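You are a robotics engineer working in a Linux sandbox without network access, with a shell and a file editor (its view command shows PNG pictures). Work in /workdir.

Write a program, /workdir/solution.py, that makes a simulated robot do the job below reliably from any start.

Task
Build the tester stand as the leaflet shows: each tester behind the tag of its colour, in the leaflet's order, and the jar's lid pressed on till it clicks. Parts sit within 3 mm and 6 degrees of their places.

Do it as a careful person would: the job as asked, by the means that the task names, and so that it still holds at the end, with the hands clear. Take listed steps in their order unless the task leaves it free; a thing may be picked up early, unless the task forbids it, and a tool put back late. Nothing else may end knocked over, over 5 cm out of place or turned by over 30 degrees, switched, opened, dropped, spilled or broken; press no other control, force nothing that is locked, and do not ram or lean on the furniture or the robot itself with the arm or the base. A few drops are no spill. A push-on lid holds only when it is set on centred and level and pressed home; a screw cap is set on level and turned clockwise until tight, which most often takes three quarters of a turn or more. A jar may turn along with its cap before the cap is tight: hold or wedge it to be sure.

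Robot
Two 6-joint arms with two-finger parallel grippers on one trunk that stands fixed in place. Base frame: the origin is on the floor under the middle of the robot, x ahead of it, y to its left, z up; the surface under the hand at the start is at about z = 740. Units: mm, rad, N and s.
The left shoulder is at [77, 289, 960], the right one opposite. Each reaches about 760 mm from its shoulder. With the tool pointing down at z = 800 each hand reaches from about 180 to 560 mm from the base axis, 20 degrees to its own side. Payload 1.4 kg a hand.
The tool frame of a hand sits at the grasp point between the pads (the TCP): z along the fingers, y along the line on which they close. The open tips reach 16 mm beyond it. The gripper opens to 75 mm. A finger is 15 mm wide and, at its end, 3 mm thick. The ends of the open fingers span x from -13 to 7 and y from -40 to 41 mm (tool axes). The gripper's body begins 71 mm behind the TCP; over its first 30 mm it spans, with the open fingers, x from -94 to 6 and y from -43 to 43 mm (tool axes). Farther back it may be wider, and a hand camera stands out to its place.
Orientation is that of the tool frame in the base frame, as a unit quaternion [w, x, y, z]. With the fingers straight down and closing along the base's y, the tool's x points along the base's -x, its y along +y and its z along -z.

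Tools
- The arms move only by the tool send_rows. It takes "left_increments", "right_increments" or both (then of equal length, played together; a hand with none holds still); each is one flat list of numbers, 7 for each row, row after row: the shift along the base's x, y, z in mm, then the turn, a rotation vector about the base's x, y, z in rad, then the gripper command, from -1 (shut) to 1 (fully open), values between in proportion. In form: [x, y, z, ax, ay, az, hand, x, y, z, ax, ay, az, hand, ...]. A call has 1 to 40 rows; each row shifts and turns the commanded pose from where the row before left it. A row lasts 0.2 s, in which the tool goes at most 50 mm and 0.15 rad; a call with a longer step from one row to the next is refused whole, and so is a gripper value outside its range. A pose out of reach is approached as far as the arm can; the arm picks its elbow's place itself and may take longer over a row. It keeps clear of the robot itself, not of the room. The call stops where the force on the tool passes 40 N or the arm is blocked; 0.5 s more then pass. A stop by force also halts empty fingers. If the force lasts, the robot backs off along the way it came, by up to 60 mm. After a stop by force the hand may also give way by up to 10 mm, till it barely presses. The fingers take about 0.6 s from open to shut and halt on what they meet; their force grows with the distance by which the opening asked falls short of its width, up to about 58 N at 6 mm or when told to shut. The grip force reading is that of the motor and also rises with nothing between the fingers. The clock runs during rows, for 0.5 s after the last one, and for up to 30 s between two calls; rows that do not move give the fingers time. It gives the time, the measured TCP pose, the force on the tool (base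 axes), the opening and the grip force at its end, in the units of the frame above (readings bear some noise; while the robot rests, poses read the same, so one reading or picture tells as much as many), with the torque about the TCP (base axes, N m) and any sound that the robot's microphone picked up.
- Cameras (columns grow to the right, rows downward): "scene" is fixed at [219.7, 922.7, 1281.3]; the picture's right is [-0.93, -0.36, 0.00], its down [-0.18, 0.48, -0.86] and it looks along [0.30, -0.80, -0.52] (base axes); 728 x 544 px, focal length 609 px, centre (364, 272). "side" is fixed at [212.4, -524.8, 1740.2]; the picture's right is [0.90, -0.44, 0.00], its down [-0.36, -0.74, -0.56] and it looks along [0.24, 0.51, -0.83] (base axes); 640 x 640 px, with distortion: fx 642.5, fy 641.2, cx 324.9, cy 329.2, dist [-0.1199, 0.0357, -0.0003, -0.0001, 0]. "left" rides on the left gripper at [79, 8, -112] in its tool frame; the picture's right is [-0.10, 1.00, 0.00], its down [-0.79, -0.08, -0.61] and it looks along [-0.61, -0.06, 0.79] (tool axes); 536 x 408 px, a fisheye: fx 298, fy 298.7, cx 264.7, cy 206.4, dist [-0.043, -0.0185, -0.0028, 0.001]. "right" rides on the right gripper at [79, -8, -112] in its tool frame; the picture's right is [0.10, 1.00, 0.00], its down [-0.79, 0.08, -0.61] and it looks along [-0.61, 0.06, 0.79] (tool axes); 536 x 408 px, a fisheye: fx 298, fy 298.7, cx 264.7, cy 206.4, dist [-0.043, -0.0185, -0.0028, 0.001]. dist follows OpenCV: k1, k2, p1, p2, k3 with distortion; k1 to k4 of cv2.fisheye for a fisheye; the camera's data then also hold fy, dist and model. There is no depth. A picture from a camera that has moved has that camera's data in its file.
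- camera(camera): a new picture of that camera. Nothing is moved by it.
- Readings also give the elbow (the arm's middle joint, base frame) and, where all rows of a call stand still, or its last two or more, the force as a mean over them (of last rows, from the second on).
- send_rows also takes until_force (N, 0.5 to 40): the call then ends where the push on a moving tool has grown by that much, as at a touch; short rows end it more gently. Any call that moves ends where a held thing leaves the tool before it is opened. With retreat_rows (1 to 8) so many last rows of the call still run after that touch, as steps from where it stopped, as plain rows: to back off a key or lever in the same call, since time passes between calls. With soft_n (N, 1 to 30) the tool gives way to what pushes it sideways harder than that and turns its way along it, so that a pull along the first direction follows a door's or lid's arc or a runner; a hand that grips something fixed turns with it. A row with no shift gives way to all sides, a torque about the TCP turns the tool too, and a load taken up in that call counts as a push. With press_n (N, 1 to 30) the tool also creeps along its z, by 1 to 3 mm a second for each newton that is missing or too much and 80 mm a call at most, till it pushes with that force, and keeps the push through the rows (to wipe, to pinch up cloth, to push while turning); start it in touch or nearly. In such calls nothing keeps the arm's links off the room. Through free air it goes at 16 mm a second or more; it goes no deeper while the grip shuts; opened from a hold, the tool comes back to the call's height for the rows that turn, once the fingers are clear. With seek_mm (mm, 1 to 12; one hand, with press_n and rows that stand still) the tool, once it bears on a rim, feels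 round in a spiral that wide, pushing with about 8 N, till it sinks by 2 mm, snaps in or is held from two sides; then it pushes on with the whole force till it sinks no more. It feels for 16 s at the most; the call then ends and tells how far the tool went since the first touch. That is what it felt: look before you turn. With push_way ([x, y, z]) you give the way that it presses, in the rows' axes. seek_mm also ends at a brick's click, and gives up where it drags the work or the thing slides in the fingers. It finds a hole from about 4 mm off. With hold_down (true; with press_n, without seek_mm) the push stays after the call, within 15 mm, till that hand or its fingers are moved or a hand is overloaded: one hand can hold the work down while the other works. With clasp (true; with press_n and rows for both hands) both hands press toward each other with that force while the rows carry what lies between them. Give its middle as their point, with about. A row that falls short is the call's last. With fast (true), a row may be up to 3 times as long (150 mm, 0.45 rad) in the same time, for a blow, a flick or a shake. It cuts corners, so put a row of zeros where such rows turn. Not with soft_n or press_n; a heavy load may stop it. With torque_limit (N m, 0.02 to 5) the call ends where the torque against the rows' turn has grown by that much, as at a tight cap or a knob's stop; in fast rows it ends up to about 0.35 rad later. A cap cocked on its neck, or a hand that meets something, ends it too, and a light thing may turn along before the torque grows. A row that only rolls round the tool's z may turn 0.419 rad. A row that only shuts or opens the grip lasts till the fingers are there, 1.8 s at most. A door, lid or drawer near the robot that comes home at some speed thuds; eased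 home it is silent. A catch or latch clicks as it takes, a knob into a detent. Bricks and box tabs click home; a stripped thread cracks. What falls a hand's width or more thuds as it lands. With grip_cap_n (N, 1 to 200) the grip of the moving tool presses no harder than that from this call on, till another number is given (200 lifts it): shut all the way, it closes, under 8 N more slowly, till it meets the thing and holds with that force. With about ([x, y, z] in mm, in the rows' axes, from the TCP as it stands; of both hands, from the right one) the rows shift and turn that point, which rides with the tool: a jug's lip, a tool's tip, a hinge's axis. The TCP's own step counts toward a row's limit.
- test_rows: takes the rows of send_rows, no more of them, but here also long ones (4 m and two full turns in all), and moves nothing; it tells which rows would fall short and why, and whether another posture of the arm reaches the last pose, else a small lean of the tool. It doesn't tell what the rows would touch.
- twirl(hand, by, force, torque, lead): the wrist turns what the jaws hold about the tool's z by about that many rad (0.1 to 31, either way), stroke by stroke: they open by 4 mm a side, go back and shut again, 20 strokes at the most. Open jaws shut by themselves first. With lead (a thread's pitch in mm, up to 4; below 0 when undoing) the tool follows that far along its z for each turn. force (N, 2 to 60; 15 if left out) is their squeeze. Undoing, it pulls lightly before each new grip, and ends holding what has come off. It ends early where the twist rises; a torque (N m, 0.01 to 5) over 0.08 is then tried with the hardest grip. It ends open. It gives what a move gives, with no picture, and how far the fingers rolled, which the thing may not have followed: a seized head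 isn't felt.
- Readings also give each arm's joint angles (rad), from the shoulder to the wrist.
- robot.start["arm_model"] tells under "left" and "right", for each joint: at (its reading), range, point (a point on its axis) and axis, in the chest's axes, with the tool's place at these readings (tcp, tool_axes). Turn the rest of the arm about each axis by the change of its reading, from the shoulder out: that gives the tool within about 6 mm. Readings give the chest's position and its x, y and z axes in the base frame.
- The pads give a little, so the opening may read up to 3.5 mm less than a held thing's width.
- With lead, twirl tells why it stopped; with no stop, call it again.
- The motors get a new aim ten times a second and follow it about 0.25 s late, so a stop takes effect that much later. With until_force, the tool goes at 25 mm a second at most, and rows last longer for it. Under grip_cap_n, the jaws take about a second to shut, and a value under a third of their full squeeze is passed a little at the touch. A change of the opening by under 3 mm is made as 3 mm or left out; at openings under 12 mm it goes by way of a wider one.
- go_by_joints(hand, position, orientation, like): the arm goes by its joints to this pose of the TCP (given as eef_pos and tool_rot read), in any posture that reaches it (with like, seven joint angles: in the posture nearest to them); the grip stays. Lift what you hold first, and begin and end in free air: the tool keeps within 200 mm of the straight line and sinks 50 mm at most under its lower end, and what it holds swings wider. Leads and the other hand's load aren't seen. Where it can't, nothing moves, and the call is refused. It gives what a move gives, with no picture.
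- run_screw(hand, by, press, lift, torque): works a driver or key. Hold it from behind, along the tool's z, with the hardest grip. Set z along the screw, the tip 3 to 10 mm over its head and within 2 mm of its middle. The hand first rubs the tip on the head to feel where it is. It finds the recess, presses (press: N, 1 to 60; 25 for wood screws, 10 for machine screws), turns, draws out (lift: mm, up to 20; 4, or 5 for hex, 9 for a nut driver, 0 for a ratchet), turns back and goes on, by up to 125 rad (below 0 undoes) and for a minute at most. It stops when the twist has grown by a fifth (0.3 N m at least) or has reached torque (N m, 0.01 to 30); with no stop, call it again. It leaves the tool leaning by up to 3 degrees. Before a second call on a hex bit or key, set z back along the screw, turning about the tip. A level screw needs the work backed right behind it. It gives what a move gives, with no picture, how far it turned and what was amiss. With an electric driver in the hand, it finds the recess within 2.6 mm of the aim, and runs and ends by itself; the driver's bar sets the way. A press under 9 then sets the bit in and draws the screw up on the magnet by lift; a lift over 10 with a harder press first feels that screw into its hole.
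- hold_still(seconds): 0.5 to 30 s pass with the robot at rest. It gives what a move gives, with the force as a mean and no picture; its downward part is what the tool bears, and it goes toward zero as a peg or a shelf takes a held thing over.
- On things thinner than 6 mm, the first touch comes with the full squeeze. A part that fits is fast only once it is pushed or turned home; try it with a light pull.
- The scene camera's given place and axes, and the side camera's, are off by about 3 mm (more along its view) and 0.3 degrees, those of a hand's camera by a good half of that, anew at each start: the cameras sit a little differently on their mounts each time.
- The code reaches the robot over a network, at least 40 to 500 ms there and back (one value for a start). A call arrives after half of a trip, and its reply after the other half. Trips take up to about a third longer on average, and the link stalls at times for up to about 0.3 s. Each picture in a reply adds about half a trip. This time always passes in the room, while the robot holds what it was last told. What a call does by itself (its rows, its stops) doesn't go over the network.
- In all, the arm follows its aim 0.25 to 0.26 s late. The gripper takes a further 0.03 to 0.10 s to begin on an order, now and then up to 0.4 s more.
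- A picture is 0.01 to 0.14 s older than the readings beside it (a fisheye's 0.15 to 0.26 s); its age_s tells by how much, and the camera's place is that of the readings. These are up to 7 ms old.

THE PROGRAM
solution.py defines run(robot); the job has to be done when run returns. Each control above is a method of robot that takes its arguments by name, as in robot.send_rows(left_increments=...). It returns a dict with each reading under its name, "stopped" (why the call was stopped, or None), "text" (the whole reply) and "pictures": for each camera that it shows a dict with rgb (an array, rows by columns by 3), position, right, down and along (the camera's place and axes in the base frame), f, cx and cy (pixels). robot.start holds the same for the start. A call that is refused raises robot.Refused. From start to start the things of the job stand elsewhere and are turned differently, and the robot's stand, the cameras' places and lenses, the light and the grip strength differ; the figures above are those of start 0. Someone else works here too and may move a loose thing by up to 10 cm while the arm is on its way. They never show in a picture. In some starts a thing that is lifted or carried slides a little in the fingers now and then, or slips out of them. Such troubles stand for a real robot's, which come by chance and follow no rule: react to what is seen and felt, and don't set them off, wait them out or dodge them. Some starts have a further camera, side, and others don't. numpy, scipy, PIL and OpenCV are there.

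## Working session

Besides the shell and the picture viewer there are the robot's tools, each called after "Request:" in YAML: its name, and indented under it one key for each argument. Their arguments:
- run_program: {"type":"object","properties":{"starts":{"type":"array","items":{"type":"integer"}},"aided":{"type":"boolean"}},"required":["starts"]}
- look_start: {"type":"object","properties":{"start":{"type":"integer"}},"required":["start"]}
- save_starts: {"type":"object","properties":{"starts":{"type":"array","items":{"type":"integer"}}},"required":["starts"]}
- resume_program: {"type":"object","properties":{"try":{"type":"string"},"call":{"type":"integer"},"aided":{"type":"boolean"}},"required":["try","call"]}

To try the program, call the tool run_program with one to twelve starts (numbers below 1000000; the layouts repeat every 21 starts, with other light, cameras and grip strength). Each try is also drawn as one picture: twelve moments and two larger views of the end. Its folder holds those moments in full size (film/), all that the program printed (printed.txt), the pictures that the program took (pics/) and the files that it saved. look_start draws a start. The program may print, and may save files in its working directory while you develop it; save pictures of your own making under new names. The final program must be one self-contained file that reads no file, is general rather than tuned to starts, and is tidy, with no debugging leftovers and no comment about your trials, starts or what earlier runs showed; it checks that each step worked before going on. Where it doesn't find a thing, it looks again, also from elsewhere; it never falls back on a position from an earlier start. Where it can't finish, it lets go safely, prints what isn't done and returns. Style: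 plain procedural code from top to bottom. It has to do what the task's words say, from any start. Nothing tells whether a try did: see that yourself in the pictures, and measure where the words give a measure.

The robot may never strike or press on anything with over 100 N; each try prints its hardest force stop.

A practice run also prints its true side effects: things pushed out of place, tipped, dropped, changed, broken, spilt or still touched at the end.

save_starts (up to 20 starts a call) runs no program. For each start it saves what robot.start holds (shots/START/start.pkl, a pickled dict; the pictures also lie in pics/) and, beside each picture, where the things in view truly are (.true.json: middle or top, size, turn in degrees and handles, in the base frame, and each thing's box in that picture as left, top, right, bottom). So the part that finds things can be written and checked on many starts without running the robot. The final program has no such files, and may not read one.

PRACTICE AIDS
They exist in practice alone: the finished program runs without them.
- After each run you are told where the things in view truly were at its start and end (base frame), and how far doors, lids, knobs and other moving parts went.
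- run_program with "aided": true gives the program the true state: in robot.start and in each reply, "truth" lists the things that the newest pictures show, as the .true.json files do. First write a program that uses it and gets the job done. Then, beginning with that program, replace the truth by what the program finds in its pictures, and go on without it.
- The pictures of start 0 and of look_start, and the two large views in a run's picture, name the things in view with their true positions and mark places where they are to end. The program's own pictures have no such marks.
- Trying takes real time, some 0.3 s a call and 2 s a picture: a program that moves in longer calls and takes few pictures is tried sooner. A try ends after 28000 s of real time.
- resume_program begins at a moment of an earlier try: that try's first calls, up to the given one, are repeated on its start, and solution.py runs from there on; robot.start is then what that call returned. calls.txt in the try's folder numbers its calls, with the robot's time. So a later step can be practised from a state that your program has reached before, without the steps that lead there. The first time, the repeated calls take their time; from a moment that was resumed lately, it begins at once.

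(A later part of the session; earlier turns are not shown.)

View /workdir/viz/a.png

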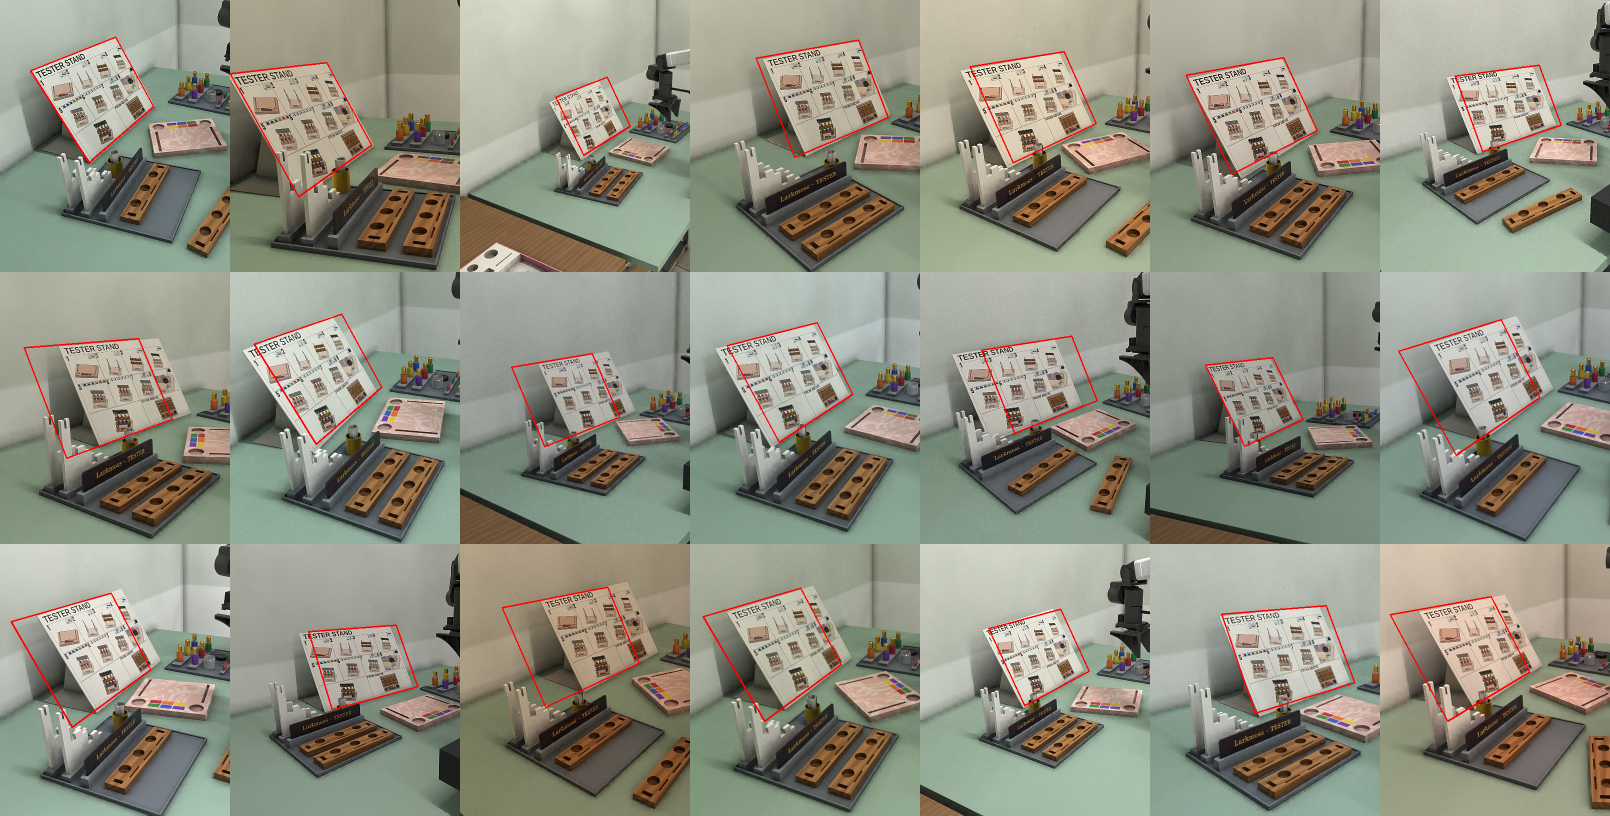

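```bash
cd /workdir && ls && wc -l src/* tools/* && cat src/p1_geo.py src/p2_model.py
```

```text
ba1.pkl
dev
dims.json
kin.pkl
pics
runs
shots
solution.py
src
start0
tools
viz
   45 src/dev.py
  184 src/p1_geo.py
  215 src/p2_model.py
  305 src/p3_sight.py
  240 src/p4_arm.py
   21 src/p5_find.py
   90 src/p6_plan.py
   45 tools/ba0.py
   70 tools/ba1.py
   13 tools/fr.py
   15 tools/kin.py
   11 tools/kin2.py
   30 tools/kin3.py
   36 tools/kin4.py
    7 tools/lay.py
   30 tools/lib.py
   17 tools/mont.py
   19 tools/plot.py
   34 tools/rect0.py
   30 tools/rect1.py
    9 tools/st.py
   10 tools/survey.py
   12 tools/survey2.py
   10 tools/t1.py
   14 tools/t2.py
   16 tools/t3.py
   15 tools/t4.py
   12 tools/t5.py
 1555 total
"""Builds the tester stand.

Every thing has a 3D model whose edges are fitted to the pictures. One Kalman
filter holds the poses of the things, of the cameras and the errors of the
arms' joints. The arms are soft, so they are driven as springs: a command is
the wanted joint angle, plus the joint's lag, plus what a wanted push needs.

Units are mm, N and rad; angles written as plain numbers are degrees.
"""
import itertools

import cv2
import numpy as np
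from scipy.ndimage import map_coordinates
from scipy.spatial import ConvexHull

TABLE = 740.0
HANDS = ('left', 'right')
COLOURS = ('red', 'orange', 'yellow', 'green', 'blue', 'purple')
UP = np.array([0.0, 0.0, 1.0])
RNG = np.random.default_rng(0)


# ---------------------------------------------------------------- geometry

def norm(v):
    return np.linalg.norm(v, axis=-1)


def unit(v):
    return np.asarray(v, float) / (norm(v)[..., None] + 1e-12)


def rot(vector):
    return cv2.Rodrigues(np.array(vector, float))[0]


def rotvec(R):
    v = np.array([R[2, 1] - R[1, 2], R[0, 2] - R[2, 0], R[1, 0] - R[0, 1]]) / 2
    sine, cosine = norm(v), (np.trace(R) - 1) / 2
    if cosine < -0.999:
        return cv2.Rodrigues(np.ascontiguousarray(R))[0].ravel()
    return v * np.arctan2(sine, cosine) / max(sine, 1e-12)


def pose(p=(0, 0, 0), R=np.eye(3)):
    T = np.eye(4)
    T[:3, :3], T[:3, 3] = R, p
    return T


def shift(x=0.0, y=0.0, z=0.0):
    return pose((x, y, z))


def turn(x=0.0, y=0.0, z=0.0):
    """A rotation vector in degrees, as a pose."""
    return pose(R=rot(np.radians([x, y, z])))


def inv(T):
    return pose(-T[:3, :3].T @ T[:3, 3], T[:3, :3].T)


def apply(T, points):
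    return np.asarray(points, float) @ T[:3, :3].T + T[:3, 3]


def blend(A, B, f):
    step = rotvec(B[:3, :3] @ A[:3, :3].T)
    return pose(A[:3, 3] + f * (B[:3, 3] - A[:3, 3]), rot(f * step) @ A[:3, :3])


def apart(A, B):
    """Distance (mm) and angle (degrees) between two poses."""
    return norm(A[:3, 3] - B[:3, 3]), np.degrees(norm(rotvec(A[:3, :3].T @ B[:3, :3])))


def yaw_of(T):
    return np.degrees(np.arctan2(T[1, 0], T[0, 0]))


def wrap(degrees):
    return (degrees + 180) % 360 - 180


def pointing(heading, tilt):
    """A tool that points down, leans ahead by tilt and closes across its heading."""
    return turn(z=heading) @ turn(y=180 - tilt)


def twist(W):
    """Maps a small shift and turn in the frame W to a twist about the world's origin."""
    A = np.zeros((6, 6))
    A[:3, :3] = A[3:, 3:] = W[:3, :3]
    A[:3, 3:] = np.cross(W[:3, 3], W[:3, :3].T).T
    return A


def camera_pose(pic):
    u, _, v = np.linalg.svd(np.stack([pic['right'], pic['down'], pic['along']], 1))
    return pose(pic['position'], u @ v)


def radial(pic, r):
    """The lens's distortion factor at an angle (fisheye) or at a tangent."""
    d = pic.get('dist')
    if d is None:
        return 1.0
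    terms = d[:4] if pic.get('model') == 'fisheye' else (d[0], d[1], d[4])
    return np.polyval([*terms[::-1], 1], r * r)


def project(pic, P):
    """Pixels of points given in the camera's frame."""
    side = norm(P[..., :2]) + 1e-9
    if pic.get('model') == 'fisheye':
        r = np.arctan2(side, P[..., 2])
    else:
        r = np.minimum(side / np.maximum(P[..., 2], 1e-3), 1.3)
    uv = P[..., :2] * (r * radial(pic, r) / side)[..., None]
    return uv * [pic['f'], pic.get('fy', pic['f'])] + [pic['cx'] - 0.5, pic['cy'] - 0.5]


def sight_line(pic, pixels):
    uv = (pixels - [pic['cx'] - 0.5, pic['cy'] - 0.5]) / [pic['f'], pic.get('fy', pic['f'])]
    r = seen = norm(uv) + 1e-9
    for _ in range(8):
        r = np.minimum(seen / radial(pic, r), 1.5)
    angle = r if pic.get('model') == 'fisheye' else np.arctan(r)
    return np.concatenate([uv * (np.sin(angle) / seen)[..., None], np.cos(angle)[..., None]], -1)


# -------------------------------------------------------------- kinematics

ROBOT = {}
ARM = {}
JOINTS = [0, 1, 3, 4, 5, 6]


def chain(hand, q):
    """The tool's pose, and the joints' axes and points, at the joint angles q."""
    arm = ARM[hand]
    T, axes, points = arm['chest'], [], []
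    for axis, point, angle in zip(arm['axis'], arm['point'], q - arm['at']):
        axes.append(T[:3, :3] @ axis)
        points.append(T[:3, :3] @ point + T[:3, 3])
        R = rot(axis * angle)
        T = T @ pose(point - R @ point, R)
    return T @ arm['tool'], np.array(axes), np.array(points)


def jacobian(hand, q, about=None):
    T, axes, points = chain(hand, q)
    about = T[:3, 3] if about is None else about
    return T, np.vstack([np.cross(axes, about - points).T, axes.T])


def solve(hand, goal, q=None):
    """Joint angles for a tool pose, and by how much (mm) they miss it."""
    arm = ARM[hand]
    if q is None:
        q = np.array([-np.radians(bearing(hand, goal[:3, 3])), 0.9, 1.3, 0.5, 1.57, 0.0])
    scale, before = np.array([1, 1, 1, 200, 200, 200.0]), np.inf
    for step in range(40):
        T, J = jacobian(hand, q)
        error = np.r_[goal[:3, 3] - T[:3, 3], rotvec(goal[:3, :3] @ T[:3, :3].T)] * scale
        miss, J = norm(error), J * scale[:, None]
        if miss < 0.01 or (step > 8 and miss > 0.97 * before):
            break
        move = J.T @ np.linalg.solve(J @ J.T + np.eye(6) * (1 + 2 * miss), error)
        q, before = np.clip(q + move / max(1, abs(move).max() / 0.5), *arm['range']), miss
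    return q, miss


def bearing(hand, point):
    x, y = (point - ARM[hand]['base'])[:2]
    return np.degrees(np.arctan2(y, x))


def slack(hand, q):
    """How far (rad) the joints are from their limits and the elbow from straight."""
    low, high = ARM[hand]['range']
    return min((q - low).min(), (high - q).min(), q[2] - 0.3)


# ------------------------------------------------------------------ models
# A shape is a list of convex solids with points along their edges. A thing's
# frame lies in the middle of its foot, with its front towards -y.

PAINT = dict(
    table=(128, 160, 135), wall=(175, 178, 165), stone=(215, 175, 160), well=(150, 115, 105),
    slot=(65, 50, 45), wood=(160, 108, 62), hole=(70, 45, 25), white=(215, 213, 200),
    board=(38, 32, 36), tray=(92, 95, 98), rail=(118, 120, 118), gold=(190, 145, 35),
    brass=(165, 125, 25), dark=(70, 45, 15), lid=(48, 46, 44), glass=(150, 152, 150), beans=(65, 45, 38),
    paper=(200, 200, 190), finger=(52, 52, 48), red=(185, 40, 50), orange=(220, 110, 35),
    yellow=(215, 185, 35), green=(45, 140, 60), blue=(45, 90, 185), purple=(120, 60, 165))
SIDE_LIGHT = dict(glass=0.92, brass=0.75, finger=1.0, paper=1.0, white=0.8, board=0.8, tray=0.55)


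def hull(corners, paint, edges=True):
    corners = np.array(corners, float)
    body = ConvexHull(corners)
    planes = np.unique(body.equations.round(6) + 0.0, axis=0)
    corners = corners[body.vertices]
    on = abs(corners @ planes[:, :3].T + planes[:, 3]) < 1e-3
    pairs = [(corners[i], corners[j]) for i in range(len(corners)) for j in range(i)
             if edges and (on[i] & on[j]).sum() >= 2]
    return dict(planes=planes, corners=corners, paint=paint, edges=pairs)


def box(xs, ys, zs, paint, edges=True):
    return hull(list(itertools.product(xs, ys, zs)), paint, edges)


def cylinder(x, y, zs, r, paint, rims=None, outline=True):
    return dict(cylinder=(x, y, *zs, r), corners=[(x - r, y - r, zs[0]), (x + r, y + r, zs[1])],
                paint=paint, rims=zs if rims is None else rims, outline=outline)


def patch(xs, ys, z, paint):
    solid = box(xs, ys, (z - 1, z + 0.02), paint)
    solid['edges'] = [(a, b) for a, b in solid['edges'] if min(a[2], b[2]) > z]
    return solid


def disc(x, y, z, r, paint, floor=None):
    """The mouth of a round hole; floor is the depth and the paint of its bottom."""
    return dict(cylinder(x, y, (z - 1, z + 0.02), r, paint, [z], False), floor=floor)


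def span(half, middle=0.0):
    return middle - half, middle + half


def skin(solid):
    """A few points on a solid, for telling whether it hits something."""
    if 'cylinder' in solid:
        x, y, low, high, r = solid['cylinder']
        return [(x + r * np.cos(a), y + r * np.sin(a), z)
                for a in np.radians(range(0, 360, 45)) for z in (low, (low + high) / 2, high)]
    return np.vstack([solid['corners']] + [np.linspace(a, b, 2 + int(norm(b - a) / 14))[1:-1]
                                           for a, b in solid['edges']])


def shape(solids):
    lines = []
    for solid in solids:
        for a, b in solid.get('edges', []):
            count = max(2, int(norm(b - a) / 2))
            f = (np.arange(count) + 0.5) / count
            lines.append((a + f[:, None] * (b - a), unit(b - a), 0))
        if 'cylinder' in solid:
            x, y, low, high, r = solid['cylinder']
            angle = np.linspace(0, 2 * np.pi, int(r * 3), endpoint=False)
            ring = np.c_[np.cos(angle), np.sin(angle), 0 * angle]
            lines += [((x, y, z) + r * ring, np.cross(UP, ring), 0) for z in solid['rims']]
            if solid['outline']:
                axis = (x, y, 0) + np.arange(low + 1, high, 2)[:, None] * UP
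                lines += [(axis, UP, -r), (axis, UP, r)]
    lines = lines or [(np.zeros((0, 3)), UP, 0)]
    corners = np.vstack([solid['corners'] for solid in solids])
    return dict(
        solids=solids, low=corners.min(0), high=corners.max(0),
        skin=np.vstack([skin(solid) for solid in solids]),
        points=np.vstack([p for p, _, _ in lines]),
        tangents=np.vstack([np.broadcast_to(t, p.shape) for p, t, _ in lines]),
        outline=np.concatenate([np.full(len(p), float(r)) for p, _, r in lines]),
        edge=np.concatenate([np.full(len(p), k) for k, (p, _, _) in enumerate(lines)]))


def plinth_solids():
    solids = [box(span(115), span(95), (0, 20), 'stone')]
    for side in (-1, 1):
        solids += [patch(span(4.25, 95 * side), span(60.25, 28), 20, 'slot'),
                   disc(84 * side, -65, 20, 20.4, 'well')]
    return solids + [patch(span(16.3, 36 * (k % 3 - 1)), span(8.9, -54 - 21 * (k // 3)), 20, colour)
                     for k, colour in enumerate(COLOURS)]


def step_solids():
    solids = [box(span(108), span(24), (0, 16), 'wood')]
    solids += [patch(span(4.35, x), span(10.3), 16, 'hole') for x in (-95, 95)]
    for x in (-58, 0, 58):
        solids += [disc(x, 7, 16, 12.9, 'hole'), patch(span(18.4, x), span(1.8, -16), 16, 'hole')]
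    return solids


def side_solids():
    blocks = [((-60, -10), (0, 42)), ((-10, 40), (0, 76)), ((40, 60), (0, 137)),
              ((40, 47.5), (137, 155)), ((52.5, 60), (137, 155))]
    solids = [box(span(4), ys, zs, 'white') for ys, zs in blocks]
    for y, z in ((-35, 42), (15, 76)):
        outline = ((10, 0), (10, 12.5), (8.5, 14))
        solids.append(hull([(x, y + sign * w, z + h) for x in span(4) for sign in (-1, 1)
                            for w, h in outline], 'white'))
    return solids


def tray_solids(x, front, back, rails):
    rim = [((-x, 3 - x), (front, back)), ((x - 3, x), (front, back)),
           (span(x - 3), (front, front + 3)), (span(x - 3), (back - 3, back))]
    return ([box(span(x - 3), (front + 3, back - 3), (0, 6), 'tray', False)]
            + [box(xs, ys, (0, 9), 'tray') for xs, ys in rim]
            + [box(xs, ys, (6, top), 'rail') for xs, ys, top in rails])


FINGER = np.array([(-50, 4.4, 23.3, -67.5), (-12, 0.3, 7.5, -27), (15, 0, 2.6, -5.8)])


def finger_solids(side):
    """FINGER lists levels: the tool's z, inner face, outer face and back edge."""
    rings = [[(x, side * y, z) for x in (6.5, back) for y in (inner, outer)]
             for z, inner, outer, back in FINGER]
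    return [hull(rings[0] + rings[1], 'finger'), hull(rings[1] + rings[2], 'finger'),
            box((-94, 7), (side * 3.3, side * 24), (-70, -50), 'finger', False)]


SHAPES = {name: shape(solids) for name, solids in {
    'plinth': plinth_solids(),
    'step': step_solids(),
    'side': side_solids(),
    'board': [box(span(111), span(2), (0, 60), 'board')],
    'cup': [cylinder(0, 0, (0, 50), 20, 'brass'), disc(0, 0, 50, 18, 'dark'),
            cylinder(0, 0, (50, 80), 11, 'paper', [], False)],
    'jar': [cylinder(0, 0, (0, 32), 20, 'glass', [0]), cylinder(0, 0, (32, 42), 18.3, 'glass', [42]),
            disc(0, 0, 42, 16.3, 'glass', (12, 'beans'))],
    'lid': [cylinder(0, 0, (0, 13.7), 21, 'lid')],
    'left tray': tray_solids(129.5, -172, 107.3, [(span(120), span(9.3), 27.4)]
                             + [((-123, 13), span(11, y), 19.6) for y in (45, 88)]),
    'right tray': tray_solids(128.3, -183, 94, [(span(105), span(18.2, y), 18) for y in (0, 60.5)]
                              + [(span(105), span(8, y), 16) for y in (-114, -154)]),
    **{'tag ' + c: [box(span(18), span(1.5), (0, 30), c)] for c in COLOURS},
    **{'tester ' + c: [cylinder(0, 0, (0, 42), 12.4, c, []), cylinder(0, 0, (50, 72), 8.8, 'gold')]
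       for c in COLOURS},
    'finger +': finger_solids(1),
    'finger -': finger_solids(-1),
    'palm': [box((-90, 8), span(44), (-88, -62), 'finger', False),
             cylinder(-45, 0, (-280, -88), 36, 'finger', [], False)],
}.items()}


def crossing(solid, eye, rays):
    """Where rays enter and leave a solid, and the normal at the entry."""
    if 'planes' in solid:
        normals = solid['planes'][:, :3]
        rate = rays @ normals.T
        t = -(normals @ eye + solid['planes'][:, 3]) / np.where(abs(rate) < 1e-9, 1e-9, rate)
        entries = np.where(rate <= -1e-9, t, -np.inf)
        return entries.max(1), np.where(rate > -1e-9, t, np.inf).min(1), normals[entries.argmax(1)]
    x, y, low, high, r = solid['cylinder']
    flat, p = rays * [1, 1, 0], (eye - (x, y, 0)) * [1, 1, 0]
    a, b = (flat ** 2).sum(1) + 1e-12, flat @ p
    square = b * b - a * (p @ p - r * r)
    root = np.sqrt(np.maximum(square, 0))
    rise = np.where(abs(rays[:, 2]) < 1e-9, 1e-9, rays[:, 2])
    ends = np.sort([(low - eye[2]) / rise, (high - eye[2]) / rise], 0)
    wall = (-b - root) / a
    normal = np.where((wall > ends[0])[:, None], (p + wall[:, None] * flat) / r,
                      -np.sign(rise)[:, None] * UP)
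    leave = np.where(square > 0, np.minimum((root - b) / a, ends[1]), -np.inf)
    return np.maximum(wall, ends[0]), leave, normal


def cast(items, eye, rays):
    """Depth, colour and item number along rays; items are (shape, pose) pairs."""
    depth = np.minimum((TABLE - eye[2]) / np.minimum(rays[:, 2], -1e-3), 5000)
    spot = eye + depth[:, None] * rays
    on_table = (spot[:, 0] > 130) & (spot[:, 0] < 950) & (abs(spot[:, 1] - 80) < 650)
    colour = np.where(on_table[:, None], PAINT['table'], PAINT['wall']).astype(float)
    item = np.full(len(rays), -1)
    for k, (form, W) in enumerate(items):
        origin, local = (eye - W[:3, 3]) @ W[:3, :3], rays @ W[:3, :3]
        rate = 1 / np.where(abs(local) < 1e-9, 1e-9, local)
        a, b = (form['low'] - origin) * rate, (form['high'] - origin) * rate
        enter, leave = np.minimum(a, b).max(1), np.maximum(a, b).min(1)
        near = np.nonzero((enter < leave) & (leave > 0) & (enter < depth))[0]
        for solid in form['solids'] if len(near) else []:
            enter, leave, normal = crossing(solid, origin, local[near])
            met = (enter < leave) & (enter > 0) & (enter < depth[near])
            dim = SIDE_LIGHT.get(solid['paint'], 0.66)
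            light = dim + (1 - dim) * np.maximum(normal[met] @ W[2, :3], -0.3)
            depth[near[met]], item[near[met]] = enter[met], k
            colour[near[met]] = light[:, None] * PAINT[solid['paint']]
            if solid.get('floor'):
                (x, y, _, top, r), (deep, paint), down = solid['cylinder'], solid['floor'], local[near[met]]
                spot = origin + down * (top - deep - origin[2]) / down[:, 2:]
                colour[near[met][norm(spot[:, :2] - (x, y)) < r]] = PAINT[paint]
    return depth, colour, item


def distance(solid, points):
    """About how far points lie outside a solid."""
    if 'planes' in solid:
        beyond = points @ solid['planes'][:, :3].T + solid['planes'][:, 3]
    else:
        x, y, low, high, r = solid['cylinder']
        beyond = np.c_[norm(points[:, :2] - (x, y)) - r, low - points[:, 2], points[:, 2] - high]
    return norm(np.maximum(beyond, 0)) + np.minimum(beyond.max(1), 0)
```

```bash
cd /workdir && cat src/p3_sight.py src/p4_arm.py
```

```text
# ------------------------------------------------------------------ filter
# Each node hangs on a parent (None is the room) and has six error states: a
# small shift and turn in its own frame, or, for a hand, its joints' errors.

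NODES = {}
BELIEF = {'cov': np.zeros((0, 0))}


def spread(x, y, z, about_x, about_y, about_z):
    return np.diag(np.r_[x, y, z, np.radians([about_x, about_y, about_z])] ** 2)


def on_surface(mm, degrees):
    return spread(mm, mm, 0.1, 0.03, 0.03, degrees)


def put(name, parent, T, cov):
    """Sets a node anew, with no memory of what was known of it."""
    if name not in NODES:
        start = len(BELIEF['cov'])
        kind = name if name in SHAPES else name.split()[0]
        NODES[name] = dict(states=slice(start, start + 6), shape=SHAPES.get(kind), lost=False)
        BELIEF['cov'] = np.pad(BELIEF['cov'], (0, 6))
    NODES[name].update(parent=parent, T=T)
    states = NODES[name]['states']
    BELIEF['cov'][states], BELIEF['cov'][:, states] = 0, 0
    loosen(name, cov)


def loosen(name, cov):
    states = NODES[name]['states']
    BELIEF['cov'][states, states] += cov


def joints(hand):
    """The true joint angles, as far as they are known."""
    return ARM[hand]['read'] + NODES[hand]['T']


def where(name):
    if name is None:
        return np.eye(4)
    if name in HANDS:
        return chain(name, joints(name))[0]
    return where(NODES[name]['parent']) @ NODES[name]['T']


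def lineage(name):
    return [] if name is None else [name] + lineage(NODES[name]['parent'])


def leverage(name):
    """The node's twist in the room for each error state."""
    A = np.zeros((6, len(BELIEF['cov'])))
    for link in lineage(name):
        A[:, NODES[link]['states']] = (jacobian(link, joints(link), np.zeros(3))[1]
                                       if link in HANDS else twist(where(link)))
    return A


def hang(name, parent):
    """Gives a node a new parent and leaves it where it is."""
    W, F = where(name), np.eye(len(BELIEF['cov']))
    F[NODES[name]['states']] = np.linalg.solve(twist(W), leverage(name) - leverage(parent))
    BELIEF['cov'] = F @ BELIEF['cov'] @ F.T
    NODES[name].update(parent=parent, T=inv(where(parent)) @ W)


def correct(errors):
    for name, node in NODES.items():
        e = errors[node['states']]
        node['T'] = node['T'] + e if name in HANDS else node['T'] @ pose(e[:3], rot(e[3:]))


def constrain(H, wanted, sigma):
    """A Kalman update: H times the errors is measured as wanted."""
    cov = BELIEF['cov']
    gain = np.linalg.solve(H @ cov @ H.T + np.diag(np.square(sigma)), H @ cov).T
    correct(gain @ wanted)
    cov = cov - gain @ H @ cov
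    BELIEF['cov'] = (cov + cov.T) / 2


def drift(hand):
    """The joints' errors change as the arm moves."""
    arm = ARM[hand]
    moved, arm['looked'] = abs(arm['read'] - arm['looked']), arm['read']
    moved[1:4] += 0.3 * norm(moved[1:4])
    loosen(hand, np.diag(np.minimum(moved, 0.0025) ** 2 + np.minimum(0.022 * moved, 0.015) ** 2 + 1e-8))


def remember():
    return BELIEF['cov'].copy(), {name: dict(node) for name, node in NODES.items()}


def restore(memory):
    BELIEF['cov'] = memory[0].copy()
    for name, node in memory[1].items():
        NODES[name].update(node)


def things():
    return [name for name, node in NODES.items() if node['shape'] and not node['lost']]


def scenery():
    """Shapes and poses of all things and of both hands, by name."""
    items = {name: (NODES[name]['shape'], where(name)) for name in things()}
    for hand in HANDS:
        T, half = where(hand), ARM[hand]['opening'] / 2
        items[hand + ' +'] = SHAPES['finger +'], T @ shift(y=half)
        items[hand + ' -'] = SHAPES['finger -'], T @ shift(y=-half)
        items[hand + ' palm'] = SHAPES['palm'], T
    return items


# ------------------------------------------------------------------- sight

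def log_colour(colour):
    return np.log(colour + 10.0)


def subset(samples, keep):
    return {key: value[keep] for key, value in samples.items()}


def inside(pic, pixels, border=4):
    size = np.array(pic['rgb'].shape[1::-1])
    ok = ((pixels > border) & (pixels < size - 1 - border)).all(-1)
    return ok & (norm(pixels - size / 2) < 275) if pic.get('model') == 'fisheye' else ok


def edge_samples(pic, names, items, spacing=3.0):
    """Points on the edges that the picture should show, with their contrast."""
    C, keys, rows = where(pic['node']), list(items), []
    eye, to_camera, models = C[:3, 3], inv(C), list(items.values())
    for name in names:
        form, W = items[name]
        local, r = form['points'].copy(), form['outline']
        toward = (apply(inv(W), eye) - local) * [1, 1, 0]
        lean = np.minimum(abs(r) / (norm(toward) + 1e-9), 1)
        local += ((abs(r) * lean)[:, None] * unit(toward)
                  + (r * np.sqrt(1 - lean ** 2))[:, None] * np.cross(UP, unit(toward)))
        P = apply(W, local)
        Pc = apply(to_camera, P)
        pixel = project(pic, Pc)
        along = project(pic, Pc + form['tangents'] @ (to_camera @ W)[:3, :3].T) - pixel
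        ok = inside(pic, pixel) & (Pc[:, 2] > 0.45 * norm(Pc)) & (norm(along) * norm(Pc) > 0.24 * pic['f'])
        ok &= np.diff(np.floor(np.cumsum(2 * norm(along)) / spacing), prepend=-1) > 0
        k = keys.index(name)
        rows.append((np.full(ok.sum(), k), 1000 * k + form['edge'][ok], P[ok], pixel[ok],
                     unit(along[ok])[:, ::-1] * [-1, 1]))
    s = dict(zip(('item', 'edge', 'point', 'pixel', 'normal'), map(np.concatenate, zip(*rows))))
    s['range'] = norm(s['point'] - eye)
    s = subset(s, cast(models, eye, unit(s['point'] - eye))[0] > s['range'] - 0.6)
    beside = s['pixel'][:, None] + np.array([-2.5, -0.4, 0.4, 2.5])[:, None] * s['normal'][:, None]
    depth, colour, item = cast(models, eye, sight_line(pic, beside.reshape(-1, 2)) @ C[:3, :3].T)
    colour = log_colour(colour).reshape(-1, 4, 3)
    step = colour[:, 2] - colour[:, 1]
    s['contrast'], s['hue'], s['level'] = norm(step), unit(step), np.exp(colour[:, 1:3].mean(1))
    s['clean'] = norm(colour[:, 3] - colour[:, 0] - step) < 0.35 * s['contrast']
    s['name'] = np.array(keys)[s['item']]
    covered = (depth.reshape(-1, 4) < s['range'][:, None] - 6) & (item.reshape(-1, 4) != s['item'][:, None])
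    return subset(s, (s['contrast'] > 0.22) & ~covered.any(1))


def colours_at(pic, blur, pixels):
    if blur not in pic:
        pic[blur] = cv2.GaussianBlur(pic['rgb'].astype(np.float32), (0, 0), blur)
    flat = pixels.reshape(-1, 2).astype(np.float32)
    grid = np.pad(flat, ((0, 256 - len(flat) % 256), (0, 0))).reshape(-1, 256, 2)
    values = cv2.remap(pic[blur], grid, None, cv2.INTER_LINEAR, borderMode=cv2.BORDER_REPLICATE)
    return values.reshape(-1, 3)[:len(flat)].reshape(*pixels.shape[:-1], 3)


def find_edges(pic, s, reach):
    """For each sample, the offset (pixels) to the best fitting edge and its quality."""
    offsets = np.arange(-reach - 1.5, reach + 1.51, 0.5)
    across = s['pixel'][:, None] + offsets[:, None] * s['normal'][:, None]
    along = (s['normal'][:, ::-1] * [1, -1])[:, None]
    profile = sum(colours_at(pic, 0.7, across + a * along) for a in (-1.2, 0, 1.2)) / 3
    slope = np.einsum('nsc,nc->ns', profile[:, 4:] - profile[:, :-4], s['hue'] / s['level'])
    change = log_colour(profile[:, 4:]) - log_colour(profile[:, :-4])
    match, offsets = np.einsum('nsc,nc->ns', change, s['hue']), offsets[2:-2]
    quality = np.clip(match / (0.3 * s['contrast'][:, None]), 0, 1.3)
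    quality *= (match > 0.5 * norm(change)) & (match > 0.05)
    peak = (slope[:, 1:-1] >= slope[:, :-2]) & (slope[:, 1:-1] > slope[:, 2:])
    score = quality[:, 1:-1] * peak * np.exp(-0.5 * (offsets[1:-1] / reach) ** 2)
    row, best = np.arange(len(score)), score.argmax(1) + 1
    a, b, c = slope[row, best - 1], slope[row, best], slope[row, best + 1]
    offset = offsets[best] + 0.25 * (a - c) / np.minimum(a - 2 * b + c, -1e-9)
    found = score.max(1) > 0.1
    return np.where(found, offset, 0), np.where(found, np.minimum(quality[row, best], 1), 0)


def edge_scores(pic, s, pixels, blur):
    """How well the samples fit (up to 1) when moved to each set of pixels."""
    change = (log_colour(colours_at(pic, blur, pixels + s['normal'] * blur))
              - log_colour(colours_at(pic, blur, pixels - s['normal'] * blur)))
    match = 1.5 * np.einsum('znc,nc->zn', change, s['hue']) - 0.5 * norm(change)
    return np.clip(match / (0.35 * s['contrast']), -0.3, 1).mean(1)


def pixel_leverage(pic, s, root):
    """How the samples' pixels move with z, where the errors are root times z."""
    C, own = where(pic['node']), leverage(pic['node'])
    Pc = apply(inv(C), s['point'])
    J = np.stack([project(pic, Pc + 0.1 * C[k, :3]) - s['pixel'] for k in range(3)], -1) * 10
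    J = np.concatenate([J, np.cross(s['point'][:, None], J)], -1)
    B = np.zeros((len(J), 2, root.shape[1]))
    for name in np.unique(s['name']):
        node, mine = name if name in NODES else name.split()[0], s['name'] == name
        B[mine] = J[mine] @ ((leverage(node) - own) @ root)
    return B


def sweep(pic, s, root):
    """A coarse random search over the errors that move the edges most."""
    s = subset(s, RNG.permutation(len(s['item']))[:250])
    B = pixel_leverage(pic, s, root)
    _, size, ways = np.linalg.svd(B.reshape(-1, B.shape[2]) / np.sqrt(len(B)), full_matrices=False)
    ways, size = ways[size > 0.7], size[size > 0.7]
    if not len(size):
        return np.zeros(B.shape[2])
    B, best, width, blur = B @ ways.T, np.zeros((1, len(size))), 1.3 * size, 4.0
    while width.max() > 0.4:
        blur = min(blur, max(1.0, 2 ** np.round(np.log2(width.max() / 3))))
        tries = best[RNG.integers(len(best), size=400)] + RNG.normal(size=(400, len(size))) * width / size
        tries = np.vstack([best, tries])
        score = edge_scores(pic, s, s['pixel'] + np.einsum('nak,zk->zna', B, tries), blur)
        best = tries[np.argsort(0.006 * (tries ** 2).sum(1) - score)[:10]]
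        width = np.minimum(width, 0.55 * width.max())
    return best[0] @ ways


def fit(pic, names, enough=0.5):
    """Fits the named things to a picture and returns the share of edges that agree.

    The filter is left as it was unless that share is enough.
    """
    memory, size = remember(), len(BELIEF['cov'])
    root, z = np.linalg.cholesky(BELIEF['cov'] + 1e-11 * np.eye(size)), np.zeros(size)
    for reach in (0, 3, 2, 1.5):
        s = edge_samples(pic, names, scenery())
        if len(s['item']) < 15:
            restore(memory)
            return 0.0
        if not reach:
            move = sweep(pic, s, root)
        else:
            offset, quality = find_edges(pic, s, reach)
            H = np.einsum('na,nak->nk', s['normal'], pixel_leverage(pic, s, root))
            _, edge, count = np.unique(s['edge'], return_inverse=True, return_counts=True)
            item = np.unique(s['item'], return_inverse=True)[1]
            trust = np.array([TRUST.get(name.split()[-1], 1.0) for name in s['name']])
            base = quality * trust * np.where(s['clean'], 1, 0.2) / (0.4 ** 2 + count[edge] * 0.15 ** 2)
            move = np.zeros(size)
            for again in range(4):
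                error = offset - H @ move
                good = (quality > 0) & (abs(error) < 1)
                weight = base / (1 + (error / (0.3 * reach)) ** 2)
                if again or reach < 3:
                    weight *= np.clip(5 * np.bincount(item, good) / np.bincount(item) - 1.5, 0.01, 1)[item]
                normal = np.eye(size) + H.T * weight @ H
                move = np.linalg.solve(normal, H.T * weight @ offset - z)
        z += move
        correct(root @ move)
    share = np.average(good, weights=np.where(s['clean'], 1, 0.3))
    if share < enough:
        restore(memory)
    else:
        cov = root @ np.linalg.solve(normal, root.T)
        BELIEF['cov'] = (cov + cov.T) / 2
    return share


TRUST = {'+': 0.1, '-': 0.1, 'tray': 0.3, 'jar': 0.4}


def doubt(name):
    """The uncertainty (mm) of a thing's place on its parent and on what that stands on."""
    links = [link for link in lineage(name) if link not in HANDS]
    return np.sqrt(sum(np.diag(BELIEF['cov'])[NODES[link]['states']][:3].max() for link in links))


def snap(camera):
    pic = dict(ROBOT['link'].camera(camera=camera)['pictures'][camera], node='camera ' + camera)
    for hand in HANDS:
        drift(hand)
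    return pic


def look(camera, *wanted):
    """Takes a picture, places its camera by the known things, then fits the wanted ones."""
    pic = snap(camera)
    still = [name for name in things() if lineage(name)[-1] not in HANDS]
    for name in things():
        loosen(name, spread(0.03, 0.03, 0.003, 0.001, 0.001, 0.02))
    known = [name for name in still if doubt(name) < 2.5 and name not in wanted]
    pic['share'] = {'room': fit(pic, known, 0.4) if known else 0.0}
    for name in wanted:
        pic['share'][name] = fit(pic, [name])
    return pic


# --------------------------------------------------------------- clearance
# For this the arm is a cloud of balls: rows of x, y, z and radius.

def finger_balls():
    balls = []
    for z in (13.5, 9, 4, -2, -9, -17, -27, -38, -50):
        inner, outer, back = (np.interp(z, FINGER[:, 0], FINGER[:, k]) for k in (1, 2, 3))
        r = (outer - inner) / 2
        count = 2 + int((6.5 - back - 2 * r) / max(5, 1.5 * r))
        balls += [(x, inner + r, z, r) for x in np.linspace(back + r, 6.5 - r, count)]
    return np.array(balls + [(x, 14, -62, 11) for x in range(-84, 0, 16)])


FINGER_BALLS = finger_balls()
BODY_BALLS = np.array([(x, y, -78, 16) for x in (-79, -55, -32, -9) for y in (-29, -10, 10, 29)]
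                      + [(-45, 0, z, 40) for z in (-112, -140, -170)])
CAMERA_BALLS = np.array([(x, 8, -135 + x / 7, 7) for x in range(0, 75, 12)] + [(87, 8, -119, 17)])
FURNITURE = [(shape([box((-300, 135), span(450), (700, 925), 'dark')]), np.eye(4)),
             (shape([box((0, 200), span(330), (0, 330), 'paper')]), shift(720, 120, TABLE) @ turn(y=28))]


def held(hand):
    return next((name for name in things() if NODES[name]['parent'] == hand), None)


def arm_balls(hand, q, opening=None, load=True):
    T, _, points = chain(hand, q)
    finger = FINGER_BALLS + [0, (ARM[hand]['opening'] if opening is None else opening) / 2, 0, 0]
    mirror = np.array([1, -1, 1, 1])
    balls = [finger, finger * mirror, BODY_BALLS, CAMERA_BALLS * (1 if hand == 'left' else mirror)]
    if load and held(hand):
        node = NODES[held(hand)]
        balls.append(np.insert(apply(node['T'], node['shape']['skin']), 3, 1.0, axis=1))
    balls = np.vstack(balls)
    balls[:, :3] = apply(T, balls[:, :3])
    links = np.vstack([np.linspace(points[1], points[2], 6)[2:], np.linspace(points[2], points[3], 7), points[4]])
    return np.vstack([balls, np.insert(links, 3, 46.0, axis=1)])


def obstacles(*but):
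    return FURNITURE + [(NODES[name]['shape'], where(name)) for name in things()
                        if name not in but and lineage(name)[-1] not in HANDS]


def gap(balls, items, most=50.0):
    """The least room between the balls and the items or the table."""
    centres, radii = balls[:, :3], balls[:, 3]
    least = min(most, (centres[:, 2] - radii).min() - TABLE)
    for form, W in items:
        local = (centres - W[:3, 3]) @ W[:3, :3]
        near = norm(local - np.clip(local, form['low'], form['high'])) - radii < least
        for solid in form['solids'] if near.any() else []:
            least = min(least, (distance(solid, local[near]) - radii[near]).min())
    return least


def ball_gap(a, b):
    squares = (a[:, :3] ** 2).sum(1)[:, None] + (b[:, :3] ** 2).sum(1) - 2 * a[:, :3] @ b[:, :3].T
    return (np.sqrt(np.maximum(squares, 0)) - a[:, 3:] - b[:, 3]).min()


def other(hand):
    return HANDS[1 - HANDS.index(hand)]


def room_along(hand, path):
    balls = np.vstack([arm_balls(hand, q) for q in path])
    return min(gap(balls, obstacles()), ball_gap(balls, arm_balls(other(hand), joints(other(hand)))) - 15)


# ------------------------------------------------------------------ motion

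STIFFNESS = np.array([80, 80, 80, 10, 10, 10]) * 1000.0
WEIGHT = {}


class Trouble(Exception):
    """A step that did not work."""


def take_readings(reply):
    ROBOT['reply'] = reply
    for hand, arm in ARM.items():
        w, *v = reply[hand + '_tool_rot']
        arm['pose'] = pose(reply[hand + '_eef_pos'], rot(2 * np.arctan2(norm(v), w) * unit(v)))
        arm['read'] = solve(hand, arm['pose'], np.array(reply[hand + '_joint angles'])[JOINTS])[0]
        arm['opening'] = reply[hand + '_opening']


def connect(robot):
    """Sets up the arms and the cameras from the first readings."""
    start = robot.start
    ROBOT['link'] = robot
    chest = pose(start['chest position'], np.array(start['chest axes']).T)
    for hand in HANDS:
        model = start['arm_model'][hand]
        u, _, v = np.linalg.svd(np.array(model['tool_axes']).T)
        ARM[hand] = dict(
            chest=chest, tool=pose(model['tcp'], u @ v), base=apply(chest, model['point'][0]),
            axis=unit(np.array(model['axis'])[JOINTS]), point=np.array(model['point'])[JOINTS],
            at=np.array(model['at'])[JOINTS], range=np.array(model['range'])[JOINTS].T,
            sag=np.zeros(6), lag=np.array([4.5, 15.5, 6, 7, 9, 6]) / 1000, grip=1.0)
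    take_readings(start)
    for hand, arm in ARM.items():
        arm.update(command=arm['pose'], looked=arm['read'])
        reach = jacobian(hand, arm['read'])[1][:3]
        put(hand, None, np.zeros(6), np.linalg.inv(np.eye(6) / 0.04 ** 2 + reach.T @ reach / 7 ** 2))
    for camera, pic in start['pictures'].items():
        if camera in HANDS:
            put('camera ' + camera, camera, inv(ARM[camera]['pose']) @ camera_pose(pic),
                spread(2, 2, 2, 0.25, 0.25, 0.25))
        else:
            put('camera ' + camera, None, camera_pose(pic), spread(3, 3, 5, 0.35, 0.35, 0.35))


def send(hand, commands, grips=None, **options):
    """Plays joint commands, one to a row. Returns whether all of them ran."""
    arm, rows = ARM[hand], []
    low, high = arm['range']
    for q, grip in zip(commands, grips or itertools.repeat(arm['grip'])):
        A, B = arm['command'], chain(hand, np.clip(q, low + 0.02, high - 0.02))[0]
        step = np.r_[B[:3, 3] - A[:3, 3], rotvec(B[:3, :3] @ A[:3, :3].T)]
        count = 1 + int(max(norm(step[:3]) / 49, norm(step[3:]) / 0.148))
        rows += [[*(step / count).tolist(), float(grip)]] * count
        arm.update(command=B, grip=grip)
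    for first in range(0, len(rows), 40):
        reply = ROBOT['link'].send_rows(**{hand + '_increments': sum(rows[first:first + 40], [])}, **options)
        take_readings(reply)
        if reply['stopped'] or 'short' in reply['text']:
            arm['command'] = arm['pose']
            return False
    return True


def spring(hand, q, force, point=None):
    """The command's offset that makes the tool push with a force at a point."""
    return jacobian(hand, q, point)[1][:3].T @ force / STIFFNESS


def bearing_load(hand, q):
    name = held(hand)
    if not name:
        return 0.0
    node = NODES[name]
    middle = apply(chain(hand, q)[0] @ node['T'], (node['shape']['low'] + node['shape']['high']) / 2)
    return spring(hand, q, WEIGHT.get(name.split()[0], 0.0) * UP, middle)


def drive(hand, path, offsets=None):
    """Follows true joint angles. In free air (no offsets) it learns the joints' lag."""
    arm, commands = ARM[hand], []
    way, mark = np.zeros(6), joints(hand)
    for k, q in enumerate(path):
        moves = abs(q - mark) > 0.0012
        way, mark = np.where(moves, np.sign(q - mark), way), np.where(moves, q, mark)
        commands.append(q - NODES[hand]['T'] + arm['sag'] + arm['lag'] * way + bearing_load(hand, q)
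                        + (0 if offsets is None else offsets[k]))
    done = send(hand, commands)
    if done and offsets is None:
        short = np.clip(path[-1] - joints(hand), -0.02, 0.02) * abs(way)
        arm['sag'] += 0.5 * short
        arm['lag'] = np.clip(arm['lag'] + 0.15 * short * way, 0.002, 0.03)
    return done


def eased(count):
    return (1 - np.cos(np.pi * np.arange(1, count + 1) / count)) / 2


def joint_path(hand, poses, q=None):
    path = [joints(hand) if q is None else q]
    for T in poses:
        q, miss = solve(hand, T, path[-1])
        if miss > 3:
            raise Trouble('a pose is out of reach')
        path.append(q)
    return path[1:]


def glide(hand, goal, step=12.0):
    """Moves the tool along a straight line."""
    start = where(hand)
    mm, degrees = apart(start, goal)
    count = 1 + int(max(mm / step, degrees / 4))
    return drive(hand, joint_path(hand, [blend(start, goal, f) for f in eased(count)]))


def settle(hand, goal, within=1.0, tries=3):
    for _ in range(tries):
        mm, degrees = apart(where(hand), goal)
        if mm < within and degrees < 0.7 * within:
            break
        glide(hand, goal)


def joint_leg(hand, a, b, speed=1.0):
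    ends = [chain(hand, a + f * (b - a))[0] for f in (0, 0.5, 1)]
    mm, degrees = np.add(apart(*ends[:2]), apart(*ends[1:]))
    return [a + f * (b - a) for f in eased(2 + int(max(mm / 28, degrees / 5) / speed))]


def raised(hand, q, height):
    """The posture q lifted to a height, and drawn in as far as that needs."""
    T = chain(hand, q)[0]
    inward = unit((ARM[hand]['base'] - T[:3, 3]) * [1, 1, 0])
    for back in (0, 20, 50, 100):
        lifted, miss = solve(hand, pose(max(0, height - T[2, 3]) * UP + back * inward) @ T, q)
        if miss < 1 and slack(hand, lifted) > 0:
            break
    return lifted


def travel(hand, goal):
    """Goes to a pose, over whatever is in the way."""
    start, (end, miss) = joints(hand), solve(hand, goal)
    if miss > 3:
        raise Trouble('a pose is out of reach')
    needed = min(25, room_along(hand, [start, end]) - 2)
    low = min(where(hand)[2, 3], goal[2, 3])
    routes = []
    for rise in (0, 40, 80, 130, 180, 240, 300):
        stops = [start, raised(hand, start, low + rise), raised(hand, end, low + rise), end]
        legs = [(a, b) for a, b in zip(stops, stops[1:]) if abs(a - b).max() > 0.003] or [(start, end)]
        routes.append((room_along(hand, [q for a, b in legs for q in joint_leg(hand, a, b)]), legs))
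        if routes[-1][0] >= needed:
            break
    room, legs = max(routes, key=lambda route: route[0])
    if room < min(needed, 8):
        raise Trouble('there is no free way')
    return drive(hand, [q for a, b in legs for q in joint_leg(hand, a, b)])


def set_fingers(hand, opening, **options):
    """Takes the strain off the arm, then moves the fingers."""
    arm = ARM[hand]
    rest = arm['read'] + arm['sag']
    grip = min(1.0, opening / 37.5 - 1)
    send(hand, [rest] * 3, [arm['grip'], grip, grip], **options)
```

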